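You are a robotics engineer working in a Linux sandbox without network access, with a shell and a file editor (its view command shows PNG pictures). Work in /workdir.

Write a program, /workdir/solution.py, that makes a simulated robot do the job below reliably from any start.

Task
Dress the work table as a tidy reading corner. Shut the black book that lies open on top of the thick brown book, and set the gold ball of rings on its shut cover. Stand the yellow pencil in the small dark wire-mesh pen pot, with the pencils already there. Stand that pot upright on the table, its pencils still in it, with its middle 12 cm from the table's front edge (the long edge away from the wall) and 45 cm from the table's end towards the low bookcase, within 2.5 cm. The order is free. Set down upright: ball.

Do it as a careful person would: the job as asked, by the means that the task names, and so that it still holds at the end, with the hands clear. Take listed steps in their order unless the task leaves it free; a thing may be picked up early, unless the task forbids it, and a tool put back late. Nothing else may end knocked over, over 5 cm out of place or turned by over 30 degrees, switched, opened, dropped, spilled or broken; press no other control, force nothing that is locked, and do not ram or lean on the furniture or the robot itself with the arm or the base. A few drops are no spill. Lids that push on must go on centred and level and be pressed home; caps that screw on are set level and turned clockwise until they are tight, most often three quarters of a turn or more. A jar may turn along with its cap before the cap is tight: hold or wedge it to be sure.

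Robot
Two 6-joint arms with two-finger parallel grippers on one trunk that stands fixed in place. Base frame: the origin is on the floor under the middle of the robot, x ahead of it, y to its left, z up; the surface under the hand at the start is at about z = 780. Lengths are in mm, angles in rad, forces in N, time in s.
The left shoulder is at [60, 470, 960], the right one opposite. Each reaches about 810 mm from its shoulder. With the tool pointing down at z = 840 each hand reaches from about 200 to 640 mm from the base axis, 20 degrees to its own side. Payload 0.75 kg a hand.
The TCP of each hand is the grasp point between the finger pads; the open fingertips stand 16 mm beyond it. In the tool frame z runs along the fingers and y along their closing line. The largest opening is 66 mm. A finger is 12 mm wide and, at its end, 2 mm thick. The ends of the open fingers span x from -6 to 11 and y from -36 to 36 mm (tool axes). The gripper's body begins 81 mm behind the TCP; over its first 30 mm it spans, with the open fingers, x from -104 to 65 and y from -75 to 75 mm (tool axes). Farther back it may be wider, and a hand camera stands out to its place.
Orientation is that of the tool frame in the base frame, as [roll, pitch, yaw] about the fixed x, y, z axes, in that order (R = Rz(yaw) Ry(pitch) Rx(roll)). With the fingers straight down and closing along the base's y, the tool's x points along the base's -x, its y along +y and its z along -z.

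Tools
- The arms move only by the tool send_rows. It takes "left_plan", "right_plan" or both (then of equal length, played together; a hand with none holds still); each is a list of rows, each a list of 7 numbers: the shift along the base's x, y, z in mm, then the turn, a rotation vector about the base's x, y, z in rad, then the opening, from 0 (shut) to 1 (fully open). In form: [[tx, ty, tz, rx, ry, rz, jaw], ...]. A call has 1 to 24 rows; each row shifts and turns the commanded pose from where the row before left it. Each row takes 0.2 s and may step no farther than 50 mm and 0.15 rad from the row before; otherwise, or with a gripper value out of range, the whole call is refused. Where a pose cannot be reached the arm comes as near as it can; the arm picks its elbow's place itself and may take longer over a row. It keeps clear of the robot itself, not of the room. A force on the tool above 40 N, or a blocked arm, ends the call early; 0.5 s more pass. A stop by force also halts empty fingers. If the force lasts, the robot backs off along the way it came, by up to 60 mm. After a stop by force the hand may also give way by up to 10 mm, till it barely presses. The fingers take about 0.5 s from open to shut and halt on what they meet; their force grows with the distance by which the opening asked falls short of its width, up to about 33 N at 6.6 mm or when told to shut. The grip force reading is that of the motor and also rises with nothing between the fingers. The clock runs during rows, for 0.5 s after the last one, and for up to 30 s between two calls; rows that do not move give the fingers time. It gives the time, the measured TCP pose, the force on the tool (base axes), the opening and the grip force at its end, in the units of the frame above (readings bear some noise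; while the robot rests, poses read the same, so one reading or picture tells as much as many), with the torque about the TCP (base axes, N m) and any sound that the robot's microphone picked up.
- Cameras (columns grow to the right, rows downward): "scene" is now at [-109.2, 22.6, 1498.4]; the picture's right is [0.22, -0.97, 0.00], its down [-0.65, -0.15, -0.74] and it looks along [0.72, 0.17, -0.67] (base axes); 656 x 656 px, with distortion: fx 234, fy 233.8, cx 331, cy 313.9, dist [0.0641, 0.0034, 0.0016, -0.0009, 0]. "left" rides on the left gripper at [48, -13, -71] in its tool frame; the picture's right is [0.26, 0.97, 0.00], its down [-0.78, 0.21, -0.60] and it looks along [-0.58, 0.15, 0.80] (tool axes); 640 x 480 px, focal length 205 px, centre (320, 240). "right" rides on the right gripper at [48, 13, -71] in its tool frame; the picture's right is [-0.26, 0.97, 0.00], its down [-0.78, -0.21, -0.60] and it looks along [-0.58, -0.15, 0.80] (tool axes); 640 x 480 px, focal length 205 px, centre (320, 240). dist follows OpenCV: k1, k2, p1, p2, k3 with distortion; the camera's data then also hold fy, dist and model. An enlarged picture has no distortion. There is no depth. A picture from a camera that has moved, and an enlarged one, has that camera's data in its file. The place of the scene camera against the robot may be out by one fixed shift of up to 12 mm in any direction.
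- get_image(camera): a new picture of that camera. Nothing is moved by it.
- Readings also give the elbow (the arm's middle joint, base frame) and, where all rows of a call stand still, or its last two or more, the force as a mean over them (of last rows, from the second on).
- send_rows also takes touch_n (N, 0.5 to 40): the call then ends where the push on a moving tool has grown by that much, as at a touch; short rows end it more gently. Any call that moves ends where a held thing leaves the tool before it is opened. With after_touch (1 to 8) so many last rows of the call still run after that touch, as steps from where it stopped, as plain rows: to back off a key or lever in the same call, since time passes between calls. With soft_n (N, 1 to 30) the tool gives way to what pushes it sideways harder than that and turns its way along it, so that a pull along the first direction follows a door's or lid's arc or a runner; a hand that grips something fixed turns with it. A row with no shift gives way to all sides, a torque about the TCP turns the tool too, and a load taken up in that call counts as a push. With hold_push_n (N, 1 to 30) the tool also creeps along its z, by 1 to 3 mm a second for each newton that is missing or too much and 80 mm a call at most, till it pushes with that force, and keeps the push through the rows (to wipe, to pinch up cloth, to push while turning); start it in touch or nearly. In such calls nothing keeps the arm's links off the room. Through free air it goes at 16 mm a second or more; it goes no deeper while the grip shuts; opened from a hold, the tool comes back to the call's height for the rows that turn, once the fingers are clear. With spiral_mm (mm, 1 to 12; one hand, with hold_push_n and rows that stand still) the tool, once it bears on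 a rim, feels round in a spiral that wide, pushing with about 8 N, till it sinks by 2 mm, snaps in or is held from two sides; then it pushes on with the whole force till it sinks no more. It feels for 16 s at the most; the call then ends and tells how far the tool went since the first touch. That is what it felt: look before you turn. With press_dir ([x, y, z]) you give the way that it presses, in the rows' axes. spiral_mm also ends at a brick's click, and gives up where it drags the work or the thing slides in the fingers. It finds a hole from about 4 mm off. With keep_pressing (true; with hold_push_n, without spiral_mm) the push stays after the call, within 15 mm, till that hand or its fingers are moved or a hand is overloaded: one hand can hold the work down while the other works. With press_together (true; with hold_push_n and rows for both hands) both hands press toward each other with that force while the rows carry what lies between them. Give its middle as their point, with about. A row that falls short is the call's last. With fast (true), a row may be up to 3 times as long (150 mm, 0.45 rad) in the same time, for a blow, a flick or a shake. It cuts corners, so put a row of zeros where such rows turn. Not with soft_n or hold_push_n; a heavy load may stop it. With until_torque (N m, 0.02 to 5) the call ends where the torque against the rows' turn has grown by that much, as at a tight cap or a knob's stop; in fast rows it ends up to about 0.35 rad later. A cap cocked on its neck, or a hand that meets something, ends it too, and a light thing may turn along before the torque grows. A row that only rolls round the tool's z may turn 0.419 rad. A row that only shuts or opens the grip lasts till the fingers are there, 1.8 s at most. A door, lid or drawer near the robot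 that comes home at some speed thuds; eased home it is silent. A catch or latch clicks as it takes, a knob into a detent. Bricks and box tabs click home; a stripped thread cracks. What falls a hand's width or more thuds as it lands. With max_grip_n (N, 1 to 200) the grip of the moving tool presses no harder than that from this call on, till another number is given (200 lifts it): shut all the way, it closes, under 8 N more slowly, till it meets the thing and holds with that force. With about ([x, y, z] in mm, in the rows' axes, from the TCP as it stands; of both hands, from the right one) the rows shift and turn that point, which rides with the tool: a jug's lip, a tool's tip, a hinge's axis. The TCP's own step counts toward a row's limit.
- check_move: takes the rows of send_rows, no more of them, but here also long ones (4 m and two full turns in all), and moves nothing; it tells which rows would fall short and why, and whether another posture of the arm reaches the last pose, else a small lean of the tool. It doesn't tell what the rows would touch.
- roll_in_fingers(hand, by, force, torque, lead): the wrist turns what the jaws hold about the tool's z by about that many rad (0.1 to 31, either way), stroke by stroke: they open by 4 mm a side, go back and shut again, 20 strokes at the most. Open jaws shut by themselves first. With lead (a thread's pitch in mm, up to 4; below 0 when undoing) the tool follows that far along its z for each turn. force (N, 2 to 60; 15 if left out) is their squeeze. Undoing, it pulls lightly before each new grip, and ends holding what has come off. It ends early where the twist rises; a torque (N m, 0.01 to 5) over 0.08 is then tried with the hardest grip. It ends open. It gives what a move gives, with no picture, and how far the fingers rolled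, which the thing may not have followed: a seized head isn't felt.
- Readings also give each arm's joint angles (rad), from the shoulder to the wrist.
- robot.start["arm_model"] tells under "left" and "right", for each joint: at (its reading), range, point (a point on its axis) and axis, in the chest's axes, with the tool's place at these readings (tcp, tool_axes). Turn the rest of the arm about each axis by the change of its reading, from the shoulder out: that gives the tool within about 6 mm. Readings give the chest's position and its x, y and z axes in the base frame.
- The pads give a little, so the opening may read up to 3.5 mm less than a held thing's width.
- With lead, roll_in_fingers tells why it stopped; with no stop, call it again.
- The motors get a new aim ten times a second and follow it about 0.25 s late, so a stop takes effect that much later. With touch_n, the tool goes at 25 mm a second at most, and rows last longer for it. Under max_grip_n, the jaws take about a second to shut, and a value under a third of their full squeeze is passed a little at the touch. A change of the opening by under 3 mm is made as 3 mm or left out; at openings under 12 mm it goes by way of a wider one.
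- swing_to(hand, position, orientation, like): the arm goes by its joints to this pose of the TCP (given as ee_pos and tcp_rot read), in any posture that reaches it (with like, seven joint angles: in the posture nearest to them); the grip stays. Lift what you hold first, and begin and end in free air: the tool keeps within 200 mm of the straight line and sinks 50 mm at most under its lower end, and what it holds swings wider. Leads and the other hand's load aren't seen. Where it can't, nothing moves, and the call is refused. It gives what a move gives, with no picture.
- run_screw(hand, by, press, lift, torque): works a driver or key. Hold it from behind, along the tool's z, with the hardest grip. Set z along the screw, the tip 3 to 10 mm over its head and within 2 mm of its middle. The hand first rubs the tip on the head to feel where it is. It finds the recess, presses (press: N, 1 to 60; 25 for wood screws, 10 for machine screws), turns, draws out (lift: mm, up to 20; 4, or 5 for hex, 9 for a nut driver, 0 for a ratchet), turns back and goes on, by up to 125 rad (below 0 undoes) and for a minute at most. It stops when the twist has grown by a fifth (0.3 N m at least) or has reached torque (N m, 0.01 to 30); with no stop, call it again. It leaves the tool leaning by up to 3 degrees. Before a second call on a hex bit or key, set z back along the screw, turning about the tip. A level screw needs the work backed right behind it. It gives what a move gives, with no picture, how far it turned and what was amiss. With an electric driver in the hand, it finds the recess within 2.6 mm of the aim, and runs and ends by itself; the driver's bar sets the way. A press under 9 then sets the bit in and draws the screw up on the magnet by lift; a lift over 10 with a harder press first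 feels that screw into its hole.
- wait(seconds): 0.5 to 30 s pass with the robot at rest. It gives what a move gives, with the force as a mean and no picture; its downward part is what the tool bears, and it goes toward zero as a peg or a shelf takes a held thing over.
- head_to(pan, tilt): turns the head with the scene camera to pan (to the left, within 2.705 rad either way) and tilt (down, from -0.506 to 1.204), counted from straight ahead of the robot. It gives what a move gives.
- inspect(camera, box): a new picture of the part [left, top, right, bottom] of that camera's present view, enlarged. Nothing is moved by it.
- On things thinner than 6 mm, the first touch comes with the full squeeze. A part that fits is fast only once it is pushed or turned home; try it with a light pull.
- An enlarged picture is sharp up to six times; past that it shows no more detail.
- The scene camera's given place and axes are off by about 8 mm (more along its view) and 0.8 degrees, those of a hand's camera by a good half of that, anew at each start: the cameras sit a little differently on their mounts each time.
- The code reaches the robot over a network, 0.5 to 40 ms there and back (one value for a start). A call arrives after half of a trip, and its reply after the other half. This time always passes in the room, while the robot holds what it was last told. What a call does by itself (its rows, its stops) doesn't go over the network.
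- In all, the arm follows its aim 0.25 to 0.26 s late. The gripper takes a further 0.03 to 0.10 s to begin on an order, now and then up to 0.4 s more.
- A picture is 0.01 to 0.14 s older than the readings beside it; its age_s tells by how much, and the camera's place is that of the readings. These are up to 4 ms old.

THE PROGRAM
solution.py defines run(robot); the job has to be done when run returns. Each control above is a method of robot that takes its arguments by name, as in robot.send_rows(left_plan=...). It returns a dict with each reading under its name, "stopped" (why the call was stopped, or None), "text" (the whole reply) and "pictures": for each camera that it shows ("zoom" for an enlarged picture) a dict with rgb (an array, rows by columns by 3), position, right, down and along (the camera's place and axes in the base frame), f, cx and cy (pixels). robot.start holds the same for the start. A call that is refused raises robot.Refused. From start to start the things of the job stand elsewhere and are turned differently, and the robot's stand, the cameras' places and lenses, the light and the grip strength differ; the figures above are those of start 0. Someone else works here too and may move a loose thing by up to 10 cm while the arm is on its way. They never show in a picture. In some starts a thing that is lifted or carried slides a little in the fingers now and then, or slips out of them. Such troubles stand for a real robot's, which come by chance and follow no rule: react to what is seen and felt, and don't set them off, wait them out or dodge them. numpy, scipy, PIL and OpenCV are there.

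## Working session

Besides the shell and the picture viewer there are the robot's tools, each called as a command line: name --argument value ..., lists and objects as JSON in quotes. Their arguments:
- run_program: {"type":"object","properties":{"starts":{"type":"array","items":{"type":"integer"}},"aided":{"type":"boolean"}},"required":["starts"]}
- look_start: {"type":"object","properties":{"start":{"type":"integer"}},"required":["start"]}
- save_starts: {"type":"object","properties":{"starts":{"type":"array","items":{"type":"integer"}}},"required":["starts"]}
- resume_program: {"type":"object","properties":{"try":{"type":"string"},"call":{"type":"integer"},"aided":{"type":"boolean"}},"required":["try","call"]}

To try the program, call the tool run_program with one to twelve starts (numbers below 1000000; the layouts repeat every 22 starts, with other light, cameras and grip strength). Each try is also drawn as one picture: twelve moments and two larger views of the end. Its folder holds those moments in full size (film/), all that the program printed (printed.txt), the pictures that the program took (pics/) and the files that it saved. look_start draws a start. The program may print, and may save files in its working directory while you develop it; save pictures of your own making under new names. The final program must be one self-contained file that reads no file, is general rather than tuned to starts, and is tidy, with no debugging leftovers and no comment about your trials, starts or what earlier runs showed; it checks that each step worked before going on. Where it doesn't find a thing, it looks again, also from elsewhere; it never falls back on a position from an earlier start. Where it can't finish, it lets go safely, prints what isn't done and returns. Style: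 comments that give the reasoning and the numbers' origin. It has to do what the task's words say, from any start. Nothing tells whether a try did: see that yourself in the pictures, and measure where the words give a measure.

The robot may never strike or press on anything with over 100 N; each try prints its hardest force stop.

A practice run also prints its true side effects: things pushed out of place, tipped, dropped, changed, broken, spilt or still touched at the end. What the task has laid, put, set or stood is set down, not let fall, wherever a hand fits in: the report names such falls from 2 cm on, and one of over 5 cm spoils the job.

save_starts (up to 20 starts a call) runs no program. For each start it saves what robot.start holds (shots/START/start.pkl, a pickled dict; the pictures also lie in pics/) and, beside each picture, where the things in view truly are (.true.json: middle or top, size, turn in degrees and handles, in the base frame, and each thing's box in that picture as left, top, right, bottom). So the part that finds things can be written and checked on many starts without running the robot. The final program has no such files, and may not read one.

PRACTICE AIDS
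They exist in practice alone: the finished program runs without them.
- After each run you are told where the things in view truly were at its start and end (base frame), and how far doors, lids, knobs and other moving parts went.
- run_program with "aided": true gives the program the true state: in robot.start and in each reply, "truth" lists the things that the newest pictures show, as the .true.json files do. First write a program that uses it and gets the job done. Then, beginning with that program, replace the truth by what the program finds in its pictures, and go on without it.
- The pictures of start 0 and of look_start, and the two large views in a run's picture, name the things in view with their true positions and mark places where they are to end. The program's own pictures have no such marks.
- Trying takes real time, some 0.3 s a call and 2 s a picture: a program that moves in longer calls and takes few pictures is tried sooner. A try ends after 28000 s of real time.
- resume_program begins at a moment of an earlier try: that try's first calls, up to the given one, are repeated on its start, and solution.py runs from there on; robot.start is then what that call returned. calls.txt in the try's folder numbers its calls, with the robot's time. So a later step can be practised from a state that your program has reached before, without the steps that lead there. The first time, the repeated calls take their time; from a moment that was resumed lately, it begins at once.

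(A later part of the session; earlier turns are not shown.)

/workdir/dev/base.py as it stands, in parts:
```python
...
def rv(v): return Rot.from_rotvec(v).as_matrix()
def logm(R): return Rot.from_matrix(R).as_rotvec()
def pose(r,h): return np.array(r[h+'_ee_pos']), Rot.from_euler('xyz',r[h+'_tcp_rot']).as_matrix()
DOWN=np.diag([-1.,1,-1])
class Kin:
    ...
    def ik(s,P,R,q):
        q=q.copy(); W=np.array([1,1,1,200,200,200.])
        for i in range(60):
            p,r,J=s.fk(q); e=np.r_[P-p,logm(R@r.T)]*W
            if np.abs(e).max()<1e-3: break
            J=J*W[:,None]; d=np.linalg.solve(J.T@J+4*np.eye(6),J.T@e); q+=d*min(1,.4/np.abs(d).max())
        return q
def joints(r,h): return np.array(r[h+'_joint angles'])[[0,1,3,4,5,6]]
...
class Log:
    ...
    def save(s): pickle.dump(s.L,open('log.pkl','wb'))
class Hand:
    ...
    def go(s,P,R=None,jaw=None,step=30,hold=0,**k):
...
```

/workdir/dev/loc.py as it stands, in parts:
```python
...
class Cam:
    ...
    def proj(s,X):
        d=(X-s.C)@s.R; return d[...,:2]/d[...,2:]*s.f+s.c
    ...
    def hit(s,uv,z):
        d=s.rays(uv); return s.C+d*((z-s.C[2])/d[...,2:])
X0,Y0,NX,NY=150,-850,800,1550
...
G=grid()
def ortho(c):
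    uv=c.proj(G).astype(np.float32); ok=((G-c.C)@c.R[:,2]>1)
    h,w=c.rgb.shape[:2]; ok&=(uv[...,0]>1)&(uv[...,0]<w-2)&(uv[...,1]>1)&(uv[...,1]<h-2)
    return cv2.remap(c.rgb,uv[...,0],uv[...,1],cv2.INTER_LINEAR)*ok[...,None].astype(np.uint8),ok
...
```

View /workdir/pics/a.png

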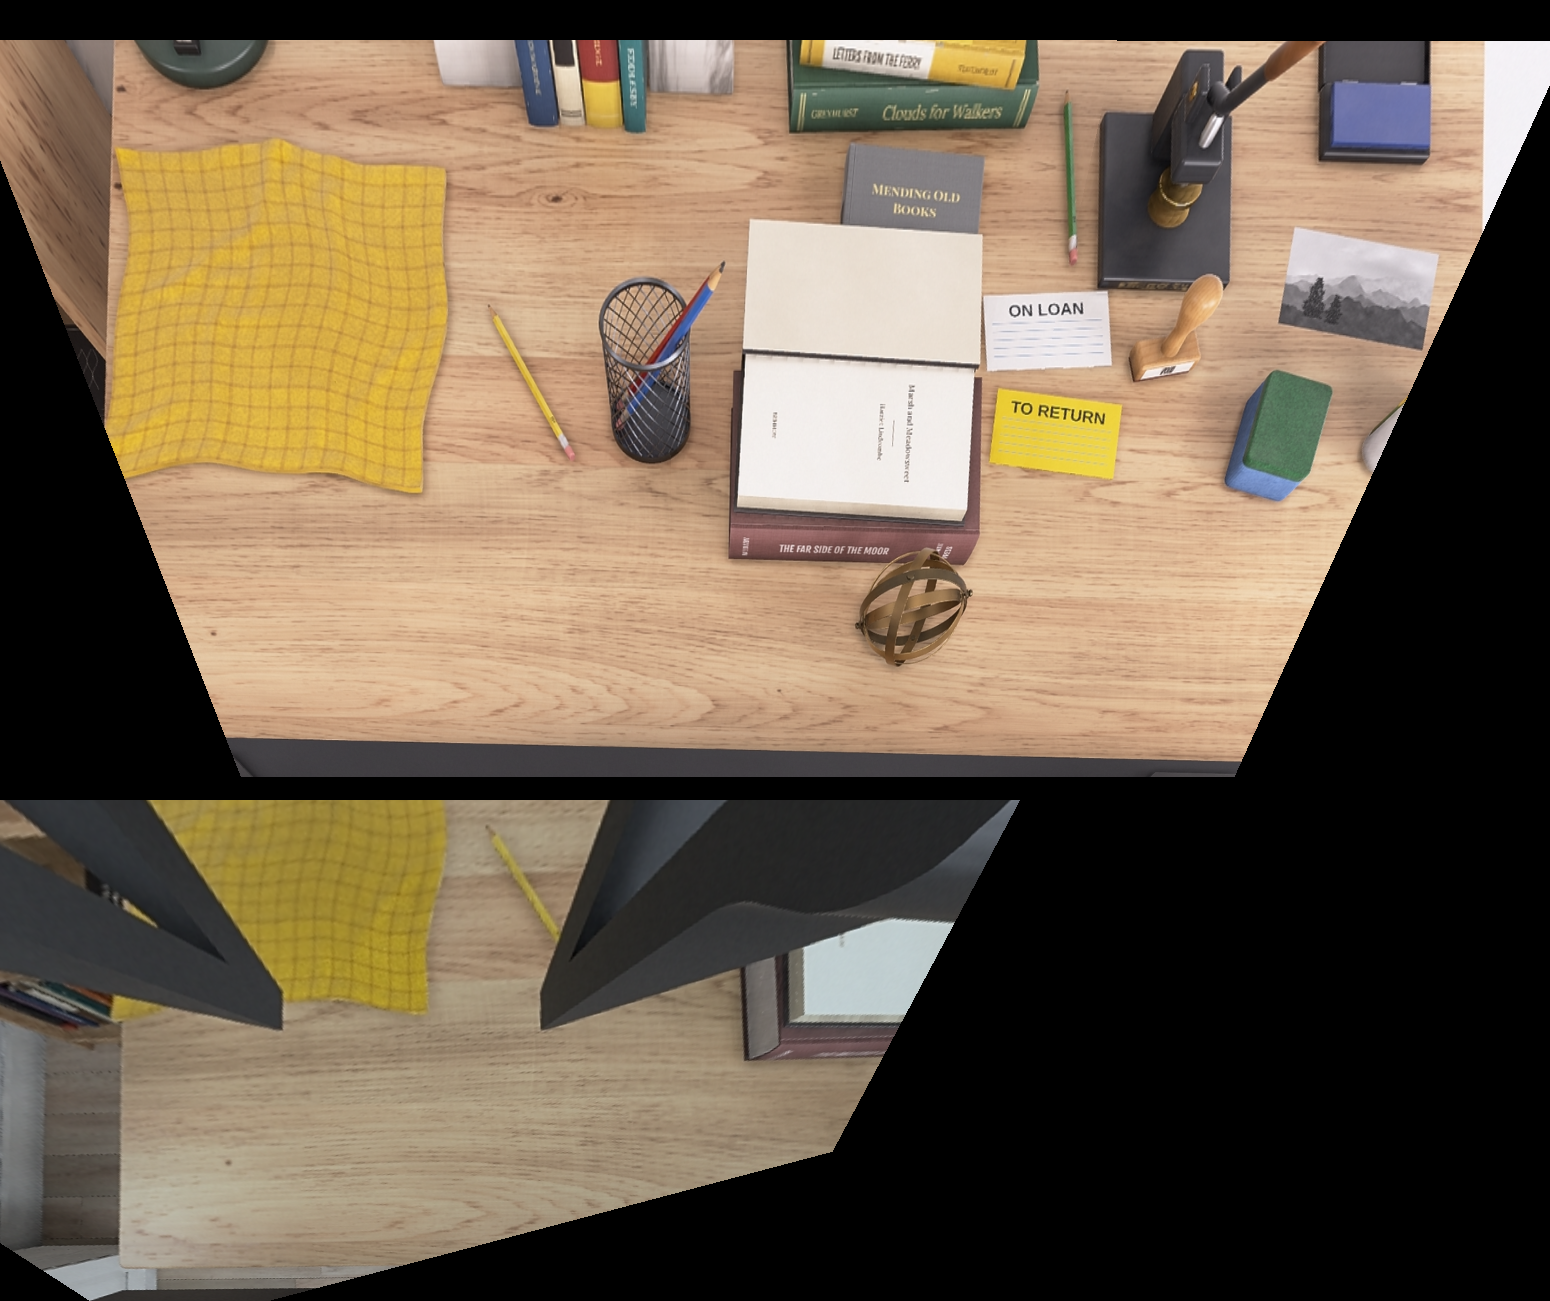

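```bash
cd /workdir; cat > dev/loc2.py <<'E'
from loc import *
from scipy.optimize import least_squares
def chroma(rgb):
    l=np.log(cv2.GaussianBlur(rgb.astype(np.float32),(0,0),1.5)+4); return np.stack([l[...,0]-l[...,1],l[...,1]-l[...,2],l[...,1]],-1)
def wood(rgb,ok,seed):
    c=chroma(rgb); s=seed&ok&(c[...,0]+c[...,1]>0.2)&(c[...,2]>4)
    m=np.median(c[s],0)
    d=c-m
    return ok&(np.abs(d[...,0])<.11)&(np.abs(d[...,1])<.15)&(np.abs(d[...,2])<.6)
def grain(rgb,m):
    m=cv2.erode(cv2.morphologyEx(m.astype(np.uint8),cv2.MORPH_CLOSE,np.ones((5,5),np.uint8)),np.ones((5,5),np.uint8)).astype(np.float32)
    g=np.log(rgb.astype(np.float32).mean(-1)+4)
    B=lambda a,s: cv2.GaussianBlur(a*m,(0,0),s)/(cv2.GaussianBlur(m,(0,0),s)+1e-4)
    d=B(g,1.1)-B(g,4); d=d/np.sqrt(B(d*d,10)+1e-5)
    return np.clip(d,-2.5,2.5)*m,m
def match(A,mA,B,mB,reach,half=24,step=20):
    out=[]
    cA=cv2.boxFilter(mA,-1,(2*half,2*half)); 
    cB=cv2.boxFilter(mB,-1,(2*half,2*half)); 
    for i in range(half,NX-half,step):
        for j in range(half,NY-half,step):
            if cA[i,j]<.7 or cB[i,j]<(.1 if reach>20 else .6): continue
            i0,j0=max(i-half-reach,0),max(j-half-reach,0)
            s=cv2.matchTemplate(B[i0:i+half+reach+1,j0:j+half+reach+1],A[i-half:i+half+1,j-half:j+half+1],cv2.TM_CCORR)/ (A[i-half:i+half+1,j-half:j+half+1]**2).sum()
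            a,b=np.unravel_index(s.argmax(),s.shape)
            if not(0<a<s.shape[0]-1 and 0<b<s.shape[1]-1) or s[a,b]<.25: continue
            da=.5*(s[a-1,b]-s[a+1,b])/(s[a-1,b]-2*s[a,b]+s[a+1,b]); db=.5*(s[a,b-1]-s[a,b+1])/(s[a,b-1]-2*s[a,b]+s[a,b+1])
            out.append([i,j,i0+half+a+da,j0+half+b+db,s[a,b]])
    return np.array(out).reshape(-1,5)
def W(ij): return np.c_[ij+[X0,Y0],np.full(len(ij),780.)]
seed=(G[...,0]>260)&(G[...,0]<560)&(abs(G[...,1]+100)<600)
def locate(c,B,mB,verbose=False):
    for reach in (60,10,4):
        o,ok=ortho(c); d=np.linalg.norm(G-c.C,axis=-1); ok&=d*d/(c.C[2]-780)/c.f*((G-c.C)@c.R[:,2]/d)**1.5<3.0
        A,mA=grain(o,wood(o,ok,seed))
        m=match(A,mA,B,mB,reach,step=24 if reach>20 else 16)
        if len(m)<8: return None
        uv=c.proj(W(m[:,:2])); X=W(m[:,2:4])
        H,inl=cv2.findHomography(m[:,:2],m[:,2:4],cv2.RANSAC,3 if reach>20 else 1.5,maxIters=5000); inl=inl.ravel()>0
        C0,R0=c.C.copy(),c.R.copy()
        def res(x):
            c.C=C0+x[:3]; c.R=rv(x[3:]/200)@R0; return (c.hit(uv[inl],780)-X[inl])[:,:2].ravel()
        r=least_squares(res,np.zeros(6),loss='soft_l1',f_scale=.5); e=res(r.x)
        if verbose: print('  ',reach,len(m),inl.sum(),np.round(e.std(),2),r.x)
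    return uv[inl],X[inl],e.std()
def build(L):
    z=[Cam(r['pictures']['zoom']) for n,k,r in L if n=='inspect' and k['camera']=='scene']
    M=np.zeros((NX,NY,3),np.uint8); OK=np.zeros((NX,NY),bool)
    for c in z:
        o,ok=ortho(c); M[ok]=o[ok]; OK|=ok
    return z,M,grain(M,wood(M,OK,seed))
if __name__=='__main__':
  for s in (3,10,19):
    L=pickle.load(open(f'runs/005_start{s}/log.pkl','rb'))
    z,M,(B,mB)=build(L); out=[]
    for i,(n,k,r) in enumerate(L):
        if n=='send_rows': last=r
        if n=='get_image' and k['camera']!='scene':
            h=k['camera']; c=Cam(r['pictures'][h]); C0,R0=c.C.copy(),c.R.copy(); t=time.time()
            o=locate(c,B,mB)
            if o is None: print('fail'); continue
            P,R=pose(last,h); dR=c.R@R0.T; Pt=c.C+dR@(P-C0); K=Kin(L[0][2],h); q=joints(last,h)
            print(s,h,P,len(o[0]),'%.2f'%o[2],'dP',Pt-P,'dR',np.degrees(logm(dR)),'dq',np.degrees(K.ik(Pt,dR@R,q)-q),'%.1fs'%(time.time()-t))
            out.append((i,h,c.C,c.R,o[0],o[1]))
    pickle.dump(out,open(f'dev/loc{s}.pkl','wb'))
E
cd /workdir; python3 dev/loc2.py
```

```text
3 left [ 329.2  481.2 1058.8] 336 0.32 dP [16.6  1.8  0. ] dR [ 2.   0.1 -2.7] dq [ 1.3  3.1 -2.9 -2.  -0.2 -1.4] 0.9s
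3 left [ 329.2  253.  1053.3] 516 0.44 dP [11.6  0.1 -1.7] dR [ 2.  -1.3 -2.6] dq [ 0.2  1.8 -1.8 -2.4  0.2 -2.3] 1.1s
3 left [ 447.4  200.6 1001. ] 357 0.34 dP [ 6.4 -5.4 -2.3] dR [ 1.6 -1.2 -2.4] dq [ 1.   1.9 -2.4 -2.1  0.5 -1.4] 1.0s
3 left [399.4 203.9 892.8] 195 0.15 dP [ 3.7 -4.8  0.3] dR [ 1.5 -1.3 -3.3] dq [ 0.6  0.9 -1.3 -1.7  0.4 -1.9] 0.8s
3 left [350.4 249.7 857.1] 197 0.34 dP [ 7.7  2.5 -1.1] dR [ 2.2 -1.3 -3.5] dq [ 0.3  1.  -1.2 -3.2  0.5 -1.3] 0.8s
3 left [ 344.   250.2 1005.2] 453 0.40 dP [ 9.6 -0.6 -1.7] dR [ 2.  -1.5 -2.9] dq [ 0.5  1.5 -1.5 -2.7 -0.1 -1.9] 1.0s
3 left [ 343.7  250.  1005.3] 443 0.44 dP [ 9.9 -0.4 -1.7] dR [ 2.  -1.5 -2.9] dq [ 0.5  1.5 -1.6 -2.6 -0.  -2. ] 0.9s
3 left [ 343.6  250.1 1005.4] 460 0.46 dP [10.6 -0.3 -1.7] dR [ 2.  -1.3 -2.9] dq [ 0.4  1.7 -1.7 -2.4  0.1 -2.1] 0.9s
3 right [ 347.7 -204.3 1081.4] 619 0.38 dP [-8.7 12.6 -3.7] dR [ 2.3 -1.9 -3.8] dq [ 2.1 -1.6  2.9  0.2 -4.2  5.9] 1.1s
3 right [ 305.  -203.6  946.6] 406 0.29 dP [-9.1 16.1 -0.8] dR [ 2.2 -2.  -4. ] dq [ 2.8 -0.7  1.1 -0.1 -3.4  6.8] 1.0s
3 right [ 313.3 -214.1  944.9] 138 0.31 dP [-17.3  11.7  -2.7] dR [ 2.9 -2.2 -4.1] dq [ 3.1 -2.7  4.1  0.5 -5.1  6.9] 0.7s
3 right [ 306.1 -214.8  938.8] 236 0.34 dP [-13.5  15.2  -2.4] dR [ 2.5 -2.1 -3.8] dq [ 3.2 -1.5  2.5  0.3 -4.4  6.8] 0.8s
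3 right [ 323.  -204.5  946.7] 207 0.27 dP [-5.4 11.4 -1.9] dR [ 1.8 -1.3 -3.8] dq [ 1.7 -0.5  1.   0.2 -2.7  5.5] 0.8s
3 right [ 324.8 -205.6  946.8] 214 0.35 dP [-6.5  7.5 -2.5] dR [ 1.9 -0.6 -3.9] dq [ 1.  -0.8  1.6  1.  -2.5  4.6] 0.8s
3 right [ 448.2 -202.2  999.9] 129 0.28 dP [-15.8  11.5  -0.4] dR [ 3.  -2.4 -4. ] dq [ 3.  -3.   5.1 -2.4 -5.7  8.3] 0.8s
10 left [ 327.   482.7 1060.2] 341 0.44 dP [ 6.3  5.9 -2.5] dR [-0.3 -2.5  2.8] dq [-1.5 -0.4  0.8  0.4 -3.   1.2] 0.9s
10 left [ 327.7  253.  1054.4] 488 0.43 dP [10.1  6.6 -3.9] dR [-1.5 -1.9  2.7] dq [-1.8 -0.8  1.8 -0.  -3.3  0.8] 1.0s
10 left [ 446.9  201.9 1002.7] 335 0.50 dP [11.7  0.6 -1.7] dR [-1.9 -1.9  2.8] dq [-1.1  0.   0.3  0.4 -3.   1.7] 0.9s
10 left [398.2 204.1 893.7] 192 0.39 dP [17.6 -3.9  2.6] dR [-1.6 -0.7  2.6] dq [-0.9  1.7 -2.6  0.3 -0.7  1.6] 0.8s
10 left [348.8 250.  858.1] 202 0.27 dP [11.2  4.7 -4. ] dR [-1.3 -1.3  2.3] dq [-1.7  0.5  0.4  0.3 -2.7  0.4] 0.8s
10 left [ 343.7  250.6 1005.8] 452 0.45 dP [11.8  3.3 -3.9] dR [-1.5 -1.6  2.6] dq [-1.7  0.2  0.7  0.2 -3.   1. ] 1.0s
10 left [ 343.9  250.9 1005.9] 439 0.45 dP [11.   3.  -3.9] dR [-1.5 -1.8  2.6] dq [-1.4 -0.   0.9  0.1 -3.2  1.1] 1.0s
10 left [ 343.5  250.9 1006.1] 450 0.39 dP [11.1  3.1 -3.7] dR [-1.5 -1.8  2.6] dq [-1.4 -0.2  0.9  0.1 -3.1  1.1] 1.0s
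10 right [ 348.6 -203.8 1081.8] 442 0.49 dP [16.5 -3.4  2.7] dR [ 2.1 -2.1 -0.5] dq [-2.  -0.1 -0.4  0.2 -2.6 -1.5] 0.9s
10 right [ 282.  -331.3  949.9] 222 0.54 dP [21.1 -4.6  1.7] dR [ 1.9 -2.3 -0.6] dq [-3.6  0.9 -1.1  0.6 -2.7 -3.1] 0.8s
10 right [ 289.  -343.9  946.7] 175 0.60 dP [16.5  3.2  2. ] dR [ 1.2 -1.1 -1.6] dq [-1.4  1.8 -2.2  0.6 -1.2 -0.1] 0.8s
10 right [ 282.5 -343.4  943.3] 243 0.41 dP [21.3  0.1  0.3] dR [ 1.5 -1.5 -0.3] dq [-2.5  2.2 -2.2  0.6 -2.  -2.5] 0.8s
10 right [ 299.7 -334.   945.6] 221 0.51 dP [ 13.3 -11.9  -0.8] dR [ 1.2 -3.  -0.2] dq [-3.1 -0.9  1.2 -0.4 -3.5 -2.6] 0.8s
10 right [ 299.5 -333.5  945.4] 180 0.36 dP [ 6.1 -9.3  0.3] dR [ 1.  -2.7 -0.3] dq [-2.  -1.7  1.7 -0.4 -2.9 -1.3] 0.8s
10 right [ 448.1 -201.6 1000. ] 178 0.30 dP [22.9  1.3  9.5] dR [ 2.3 -1.2 -0.6] dq [-2.1  2.1 -4.   2.2 -0.2 -2.1] 0.7s
19 left [ 327.5  480.3 1058.3] 366 0.59 dP [29.1 22.3 17.5] dR [ 1.9  1.1 -2.6] dq [-2.9  6.4 -9.3 -1.9  3.8 -5.5] 0.9s
19 left [ 327.6  252.  1052.1] 499 0.81 dP [21.4 15.7  8.6] dR [ 2.  -0.9 -2.5] dq [-2.9  1.5 -3.3 -2.2  2.2 -5.5] 1.0s
19 left [446.7 201.7 999.9] 391 0.78 dP [23.8  9.   9.1] dR [ 1.8 -0.5 -2.4] dq [-1.8  3.8 -7.7 -1.8  4.4 -4.3] 0.9s
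19 left [399.2 202.7 891.8] 260 0.46 dP [22.4  9.6  6.3] dR [ 2.3 -0.3 -3. ] dq [-2.8  1.8 -4.3  0.2  3.7 -6.2] 0.8s
19 left [348.5 249.8 856.1] 235 0.55 dP [22.5 15.6  2. ] dR [ 1.7 -0.9 -3.3] dq [-3.   1.2 -2.2 -2.4  1.1 -4.9] 0.8s
19 left [ 342.6  248.9 1003.6] 425 0.62 dP [21.1 12.4  6.3] dR [ 2.  -1.1 -2.9] dq [-2.2  1.6 -3.2 -2.5  1.8 -4.7] 1.0s
19 left [ 342.5  248.9 1003.8] 434 0.79 dP [21.6 13.   6.5] dR [ 1.9 -1.  -2.9] dq [-2.4  1.7 -3.3 -2.3  1.9 -4.9] 1.0s
19 left [ 342.5  249.  1004.1] 472 0.88 dP [22.  13.6  6.8] dR [ 1.8 -0.9 -2.8] dq [-2.6  1.7 -3.4 -2.2  2.  -5.2] 1.0s
19 right [ 347.9 -203.8 1084. ] 566 0.78 dP [2.7 2.2 0.9] dR [ 4.8  2.3 -6.2] dq [-2.5 -0.4  0.7  5.  -1.8  4.1] 1.2s
19 right [ 344.  -290.1  933.6] 278 0.73 dP [5.4 7.9 2.4] dR [ 5.   1.5 -8.5] dq [-2.3  0.4 -0.7  5.6 -1.   3.9] 0.9s
19 right [ 351.4 -300.5  932.6] 171 0.53 dP [ 1.1 10.7 -0.9] dR [ 4.5  1.3 -8.9] dq [-1.3  0.2  0.1  5.2 -1.6  5.4] 0.9s
19 right [ 345.3 -300.7  927.3] 161 0.55 dP [ 3.9  9.5 -1.6] dR [ 4.8  1.3 -8.3] dq [-1.8  0.6 -0.2  5.5 -1.8  3.9] 1.0s
19 right [ 361.7 -292.4  932.5] 245 0.58 dP [ 5.1  1.  -0.3] dR [ 5.1  1.9 -8.3] dq [-3.2  0.2  0.   5.9 -1.2  2.5] 0.8s
19 right [ 362.7 -291.6  932.4] 179 0.64 dP [ 2.4  2.2 -2.2] dR [ 4.3  2.5 -8.2] dq [-2.7  0.6 -0.2  5.5 -0.5  3.1] 0.8s
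19 right [ 446.2 -199.9 1001.1] 9 0.81 dP [ 51.5 119.1 -23.7] dR [-19.8  18.2 -10.6] dq [  9.1  55.4 -91.7  -7.1  63.9  16.1] 0.9s/workdir/dev/loc2.py:34: RuntimeWarning: invalid value encountered in power
  o,ok=ortho(c); d=np.linalg.norm(G-c.C,axis=-1); ok&=d*d/(c.C[2]-780)/c.f*((G-c.C)@c.R[:,2]/d)**1.5<3.0
```

```bash
cd /workdir; cat > /tmp/f.py <<'E'
import sys; sys.path.insert(0,'/workdir/dev')
from loc import *
L=pickle.load(open(f'runs/005_start10/log.pkl','rb'))
ims=[]
for n,k,r in L:
    if n=='send_rows': last=r
    if n=='inspect' and k['box']==[200,130,440,310]:
        h=k['camera']; c=Cam(r['pictures']['zoom']); P,R=pose(last,h); w=last[h+'_gripper_width']
        im=(255*(c.rgb/255.)**.6).astype(np.uint8)
        print(h,w,(c.C-P)@R,(R.T@c.R).round(4).tolist(),c.f)
        for sy in(-1,1):
            for x in(-6,0,6):
                u=c.proj(P+R@[x,sy*w/2,16]); cv2.circle(im,tuple(int(a) for a in u),3,(255,0,0),-1)
            u=c.proj(P+R@[0,sy*w/2,0]); cv2.circle(im,tuple(int(a) for a in u),3,(0,0,255),-1)
        ims.append(im)
cv2.imwrite('pics/a.png',np.vstack([np.hstack(ims[:3]),np.hstack(ims[3:])])[...,::-1])
E
python3 /tmp/f.py
```

```text
left 0.0 [ 48.  -12.8 -71. ] [[0.2543, -0.7761, -0.5771], [0.9671, 0.2048, 0.1508], [0.0012, -0.5964, 0.8027]] 547.7
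left 33.0 [ 47.9 -12.9 -71.1] [[0.2559, -0.776, -0.5764], [0.9667, 0.2058, 0.1521], [0.0006, -0.5961, 0.8029]] 547.7
left 66.0 [ 48.2 -13.1 -70.8] [[0.2559, -0.7756, -0.577], [0.9667, 0.2052, 0.1529], [-0.0002, -0.5969, 0.8023]] 547.7
right 0.0 [ 48.4  13.3 -69.9] [[-0.2563, -0.7754, -0.5771], [0.9666, -0.2057, -0.153], [-0.0001, -0.597, 0.8022]] 547.7
right 33.0 [ 48.3  13.2 -69.6] [[-0.2561, -0.7755, -0.5771], [0.9667, -0.2051, -0.1534], [0.0006, -0.5971, 0.8021]] 547.7
right 66.0 [ 48.5  13.3 -69.7] [[-0.2573, -0.7753, -0.5768], [0.9663, -0.2056, -0.1548], [0.0014, -0.5972, 0.8021]] 547.7
```

View /workdir/pics/a.png

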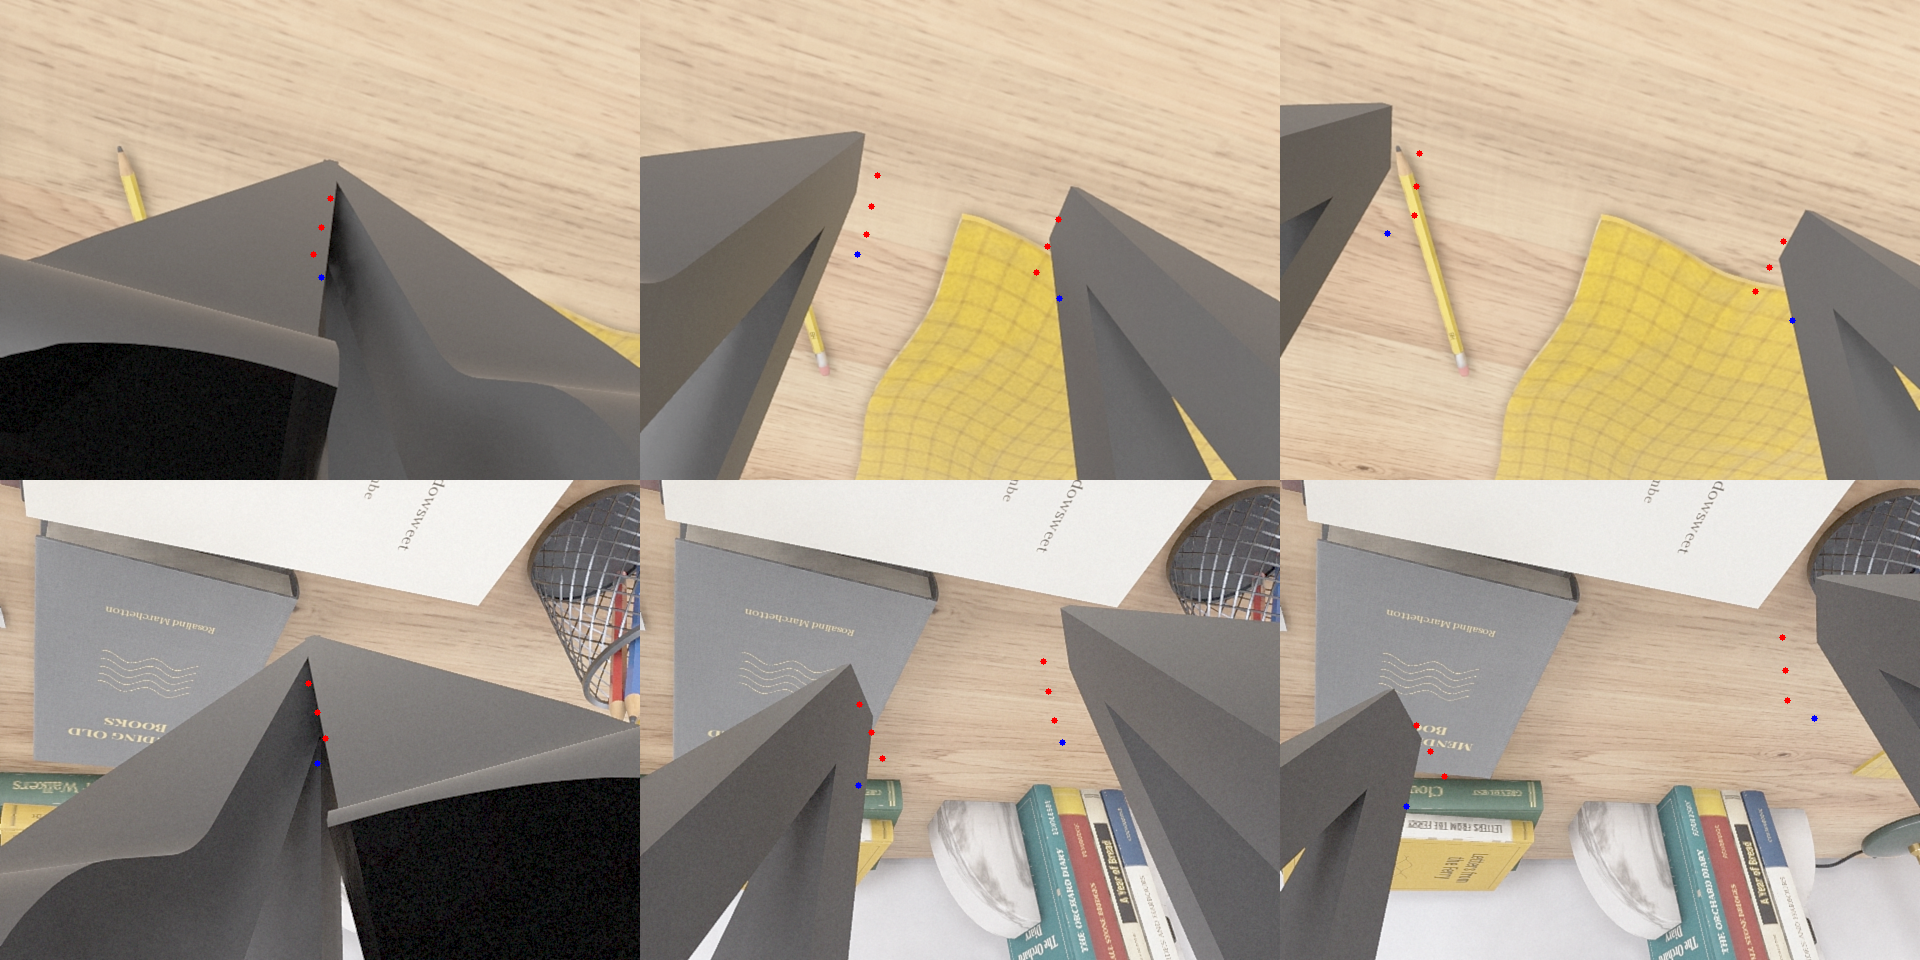

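```bash
cd /workdir; cat dev/base.py - > solution.py <<'E'
def run(robot):
    robot=Log(robot); st=robot.start
    L,R=Hand(robot,'left'),Hand(robot,'right')
    L.go([280,500,1130],DOWN); 
    robot.head_to(pan=-.3,tilt=0.6)
    Z=lambda a: rv([0,0,a])
    for Rr,j in [(Z(-.4)@rv([0,-.7,0])@DOWN,1),(Z(-.4)@rv([0,-.7,0])@DOWN@Z(1.57),1),(Z(-.4)@rv([0,-.7,0])@DOWN@Z(1.57),0),(Z(-.4)@rv([0,-.7,0])@DOWN@Z(2.9),0.3)]:
        r=R.go([400,-200,1050],Rr,jaw=j,hold=3); p=robot.get_image(camera='scene')['pictures']['scene']
        P,Q=pose(r,'right'); u,v=proj(p,P-Q[:,2]*80); w=p['f']*0.24
        robot.inspect(camera='scene',box=[int(u-w),int(v-w),int(u+w),int(v+w)])
    R.go([400,-200,1050],DOWN);R.go([280,-450,950],DOWN)
    L.go([300,330,930],DOWN)
    for H in (L,R):
        for j in (1,.7,.4,.15):
            H.go(H.P,jaw=j,hold=3); robot.get_image(camera=H.h); robot.inspect(camera=H.h,box=[200,130,440,310])
    robot.save()
E
```

```text
(no output)
```

run_program --starts '[14]'

```text
start 14: the program ran to its end; ended at 33 s after 42 calls; force stops 0; side effects: none; picture: runs/006_start14/film.png
truly, at the start (base frame, mm): pencil middle [546.0, 173.0, 784.0], turned -39.0 degrees; pen pot middle [530.0, 50.0, 829.0], turned -90.0 degrees; cover of marsh and meadowsweet middle [347.0, -151.0, 834.0], turned to 185.0 degrees (shut 0.0, open 185.0); ring ball ornament middle [326.0, -316.0, 828.0], turned -26.0 degrees; book middle [479.0, -151.0, 825.0], turned -90.0 degrees; work table top top [616.0, -100.0, 780.0], turned -90.0 degrees; outer swivel ring middle [326.0, -316.0, 828.0], turned to -0.0 degrees (shut 0.0, open 360.0); inner swivel ring middle [326.0, -316.0, 828.0], turned to -0.0 degrees (shut 0.0, open 360.0); middle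 swivel ring middle [326.0, -316.0, 828.0], turned to -0.0 degrees (shut 0.0, open 360.0); pages of marsh and meadowsweet middle [477.0, -151.0, 833.0], turned to -0.0 degrees (shut 0.0, open 180.0); cover of the far side of the moor middle [474.0, -150.0, 819.0], turned to -0.0 degrees (shut 0.0, open 185.0); pages of the far side of the moor middle [468.0, -150.0, 809.0], turned to -0.0 degrees (shut 0.0, open 180.0); book middle [470.0, -150.0, 790.0], turned -90.0 degrees; pencil middle [520.0, 34.0, 857.0], turned -91.0 degrees; pencil middle [533.0, 33.0, 856.0], turned -99.0 degrees; loan card middle [530.0, -360.0, 781.0], turned -96.0 degrees
truly, at the end (base frame, mm): pencil middle [546.0, 173.0, 784.0], turned -39.0 degrees; pen pot middle [530.0, 50.0, 829.0], turned -90.0 degrees; cover of marsh and meadowsweet middle [347.0, -151.0, 834.0], turned to 185.0 degrees (shut 0.0, open 185.0); ring ball ornament middle [326.0, -316.0, 828.0], turned -26.0 degrees; book middle [479.0, -151.0, 825.0], turned -90.0 degrees; work table top top [616.0, -100.0, 780.0], turned -90.0 degrees; pages of marsh and meadowsweet middle [477.0, -151.0, 833.0], turned to -0.0 degrees (shut 0.0, open 180.0); cover of the far side of the moor middle [474.0, -150.0, 819.0], turned to -0.0 degrees (shut 0.0, open 185.0); outer swivel ring middle [326.0, -316.0, 828.0], turned to -0.0 degrees (shut 0.0, open 360.0); inner swivel ring middle [326.0, -316.0, 828.0], turned to -0.0 degrees (shut 0.0, open 360.0); middle swivel ring middle [326.0, -316.0, 828.0], turned to -0.0 degrees (shut 0.0, open 360.0); pages of the far side of the moor middle [468.0, -150.0, 809.0], turned to -0.0 degrees (shut 0.0, open 180.0); book middle [470.0, -150.0, 790.0], turned -90.0 degrees; loan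 card middle [530.0, -360.0, 781.0], turned -96.0 degrees; pencil middle [520.0, 34.0, 857.0], turned -91.0 degrees; pencil middle [533.0, 33.0, 856.0], turned -99.0 degrees
truly, parts that move: cover of marsh and meadowsweet turns from 0 (shut) to 185 (open) degrees: 185 at the start, 185 to 185 on the way, 185 at the end; outer swivel ring turns from 0 (shut) to 360 (open) degrees: -0 at the start, -0 to -0 on the way, -0 at the end; inner swivel ring turns from 0 (shut) to 360 (open) degrees: -0 at the start, -0 to -0 on the way, -0 at the end; middle swivel ring turns from 0 (shut) to 360 (open) degrees: -0 at the start, -0 to -0 on the way, -0 at the end; pages of marsh and meadowsweet turns from 0 (shut) to 180 (open) degrees: -0 at the start, -0 to -0 on the way, -0 at the end; cover of the far side of the moor turns from 0 (shut) to 185 (open) degrees: -0 at the start, -0 to -0 on the way, -0 at the end; pages of the far side of the moor turns from 0 (shut) to 180 (open) degrees: -0 at the start, -0 to -0 on the way, -0 at the end
```

```bash
cd /workdir; cat > /tmp/f.py <<'E'
import sys; sys.path.insert(0,'/workdir/dev')
from loc import *
L=pickle.load(open(f'runs/006_start14/log.pkl','rb'))
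ims=[]
for n,k,r in L:
    if n=='send_rows': last=r
    if n=='inspect' and k['camera']=='scene':
        h='right'; c=Cam(r['pictures']['zoom']); P,R=pose(last,h); w=last[h+'_gripper_width']
        im=(255*(c.rgb/255.)**.6).astype(np.uint8)
        print(((c.C-P)@R),c.f)
        def line(a,b,col): cv2.line(im,tuple(int(x) for x in c.proj(P+R@a)),tuple(int(x) for x in c.proj(P+R@b)),col,1)
        line([0,0,16],[0,0,-200],(0,0,255))
        for z in (16,0,-40,-81,-111):
            line([-50,0,z],[50,0,z],(255,0,0)); line([0,-75,z],[0,75,z],(0,200,0))
        ims.append(im)
cv2.imwrite('pics/a.png',np.vstack([np.hstack(ims[:2]),np.hstack(ims[2:])])[...,::-1])
E
python3 /tmp/f.py
```

```text
[ 109.3  -33.3 -692.1] 1370.2
[ -50.1 -104.6 -693.6] 1370.2
[ -50.1 -104.8 -693.6] 1370.2
[ -53.  -110.4 -691.9] 1370.2
```

View /workdir/pics/a.png

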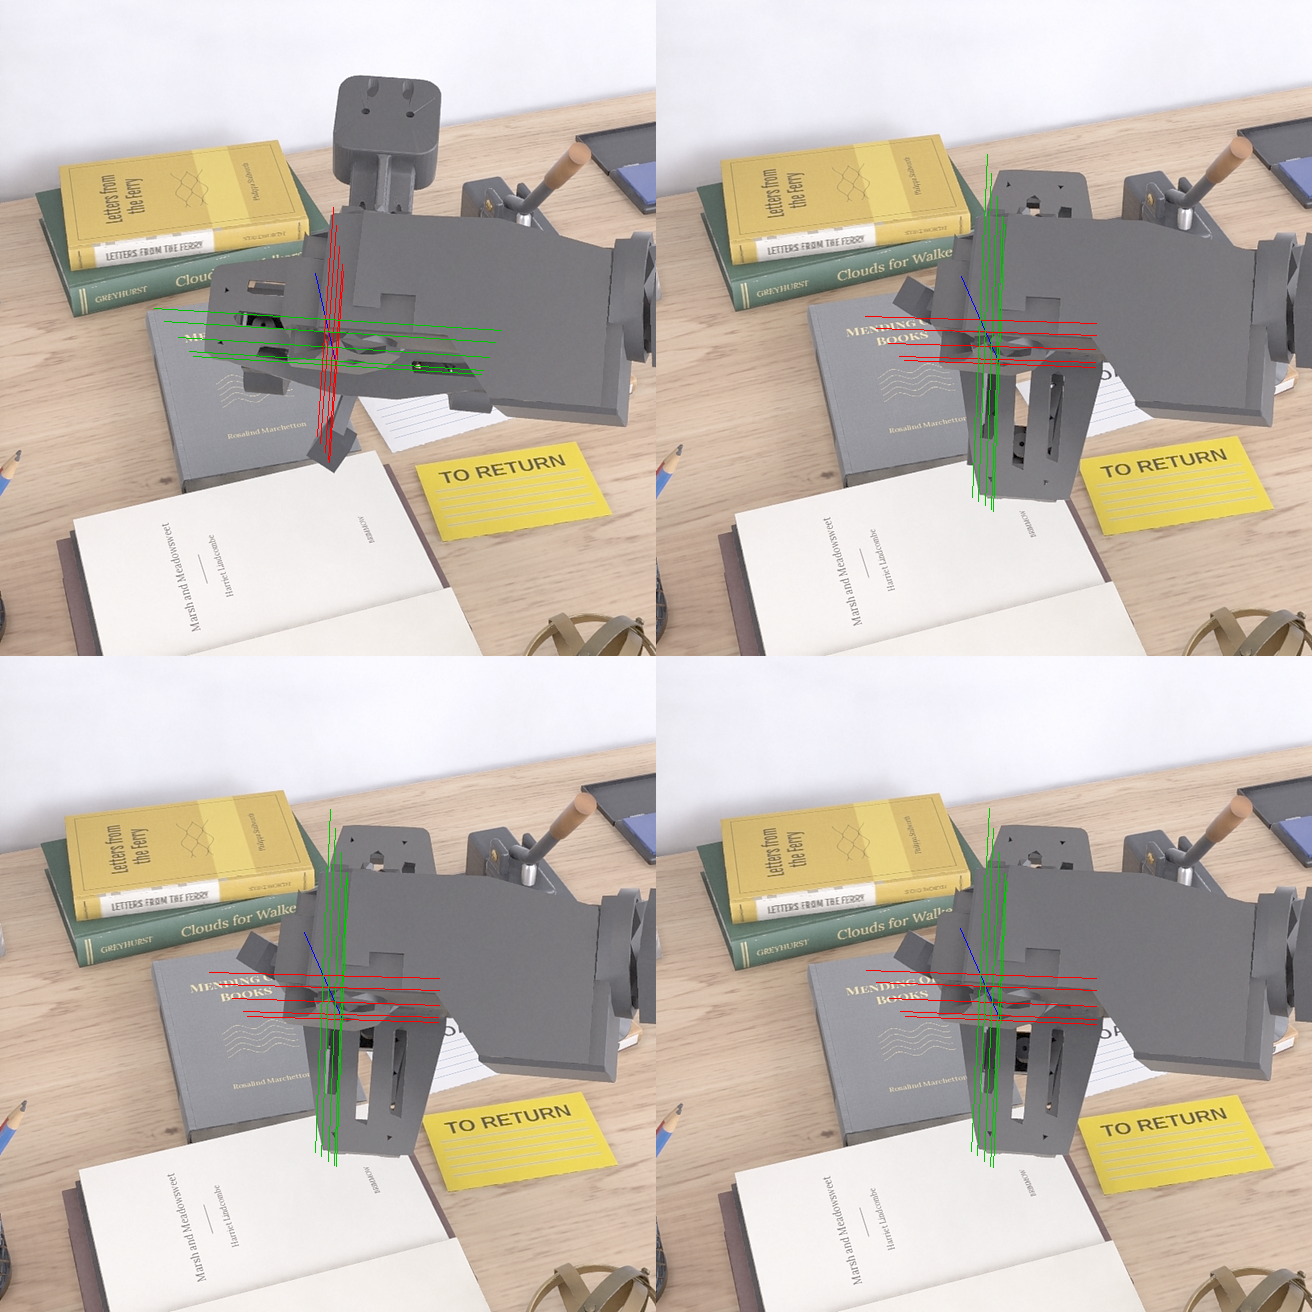

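```bash
cd /workdir; cat > /tmp/f.py <<'E'
import sys; sys.path.insert(0,'/workdir/dev')
from loc import *
from scipy.optimize import least_squares
np.set_printoptions(precision=2)
# mean camera pose in the tool frame
CT={}
for h in('left','right'):
    A=[];B=[]
    for s in range(22):
        st=pickle.load(open(f'shots/{s}/start.pkl','rb')); c=Cam(st['pictures'][h]); P,R=pose(st,h); A.append((c.C-P)@R); B.append(R.T@c.R)
    CT[h]=(np.mean(A,0),Rot.from_matrix(B).mean().as_matrix()); print(h,CT[h][0],np.std(A,0),CT[h][1].round(4).tolist())
def corners(rgb,zoom):
    g=cv2.resize(rgb,None,fx=1,fy=1).astype(np.float32); v=g.max(-1)
    return v
L=pickle.load(open(f'runs/006_start14/log.pkl','rb'))
ims=[]
for n,k,r in L:
    if n=='send_rows': last=r
    if n=='inspect' and k['camera']!='scene':
        h=k['camera']; c=Cam(r['pictures']['zoom']); print(h,last[h+'_gripper_width'],c.c)
        ims.append(c.rgb)
cv2.imwrite('pics/a.png',np.vstack([np.hstack([ims[0],ims[2]]),np.hstack([ims[4],ims[6]])])[...,::-1])
# mean image of the start pictures
for h in('left','right'):
    S=np.array([pickle.load(open(f'shots/{s}/start.pkl','rb'))['pictures'][h]['rgb'].max(-1) for s in range(22)])
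    m=(S<105).mean(0); cv2.imwrite(f'pics/m{h}.png',(m*255).astype(np.uint8))
cv2.imwrite('pics/b.png',np.hstack([cv2.imread('pics/mleft.png'),cv2.imread('pics/mright.png')]))
E
python3 /tmp/f.py
```

```text
left [ 48.1  -12.68 -70.9 ] [0.26 0.27 0.15] [[0.2561, -0.7756, -0.5769], [0.9666, 0.2053, 0.1531], [-0.0003, -0.5968, 0.8024]]
right [ 47.99  12.79 -69.39] [0.56 0.58 0.38] [[-0.2558, -0.7758, -0.5768], [0.9667, -0.2053, -0.1525], [-0.0001, -0.5967, 0.8025]]
left 66.0 [320.  293.3]
left 46.0 [320.  293.3]
left 26.0 [320.  293.3]
left 9.9 [320.  293.3]
right 66.0 [320.  293.3]
right 46.0 [320.  293.3]
right 26.0 [320.  293.3]
right 9.9 [320.  293.3]
```

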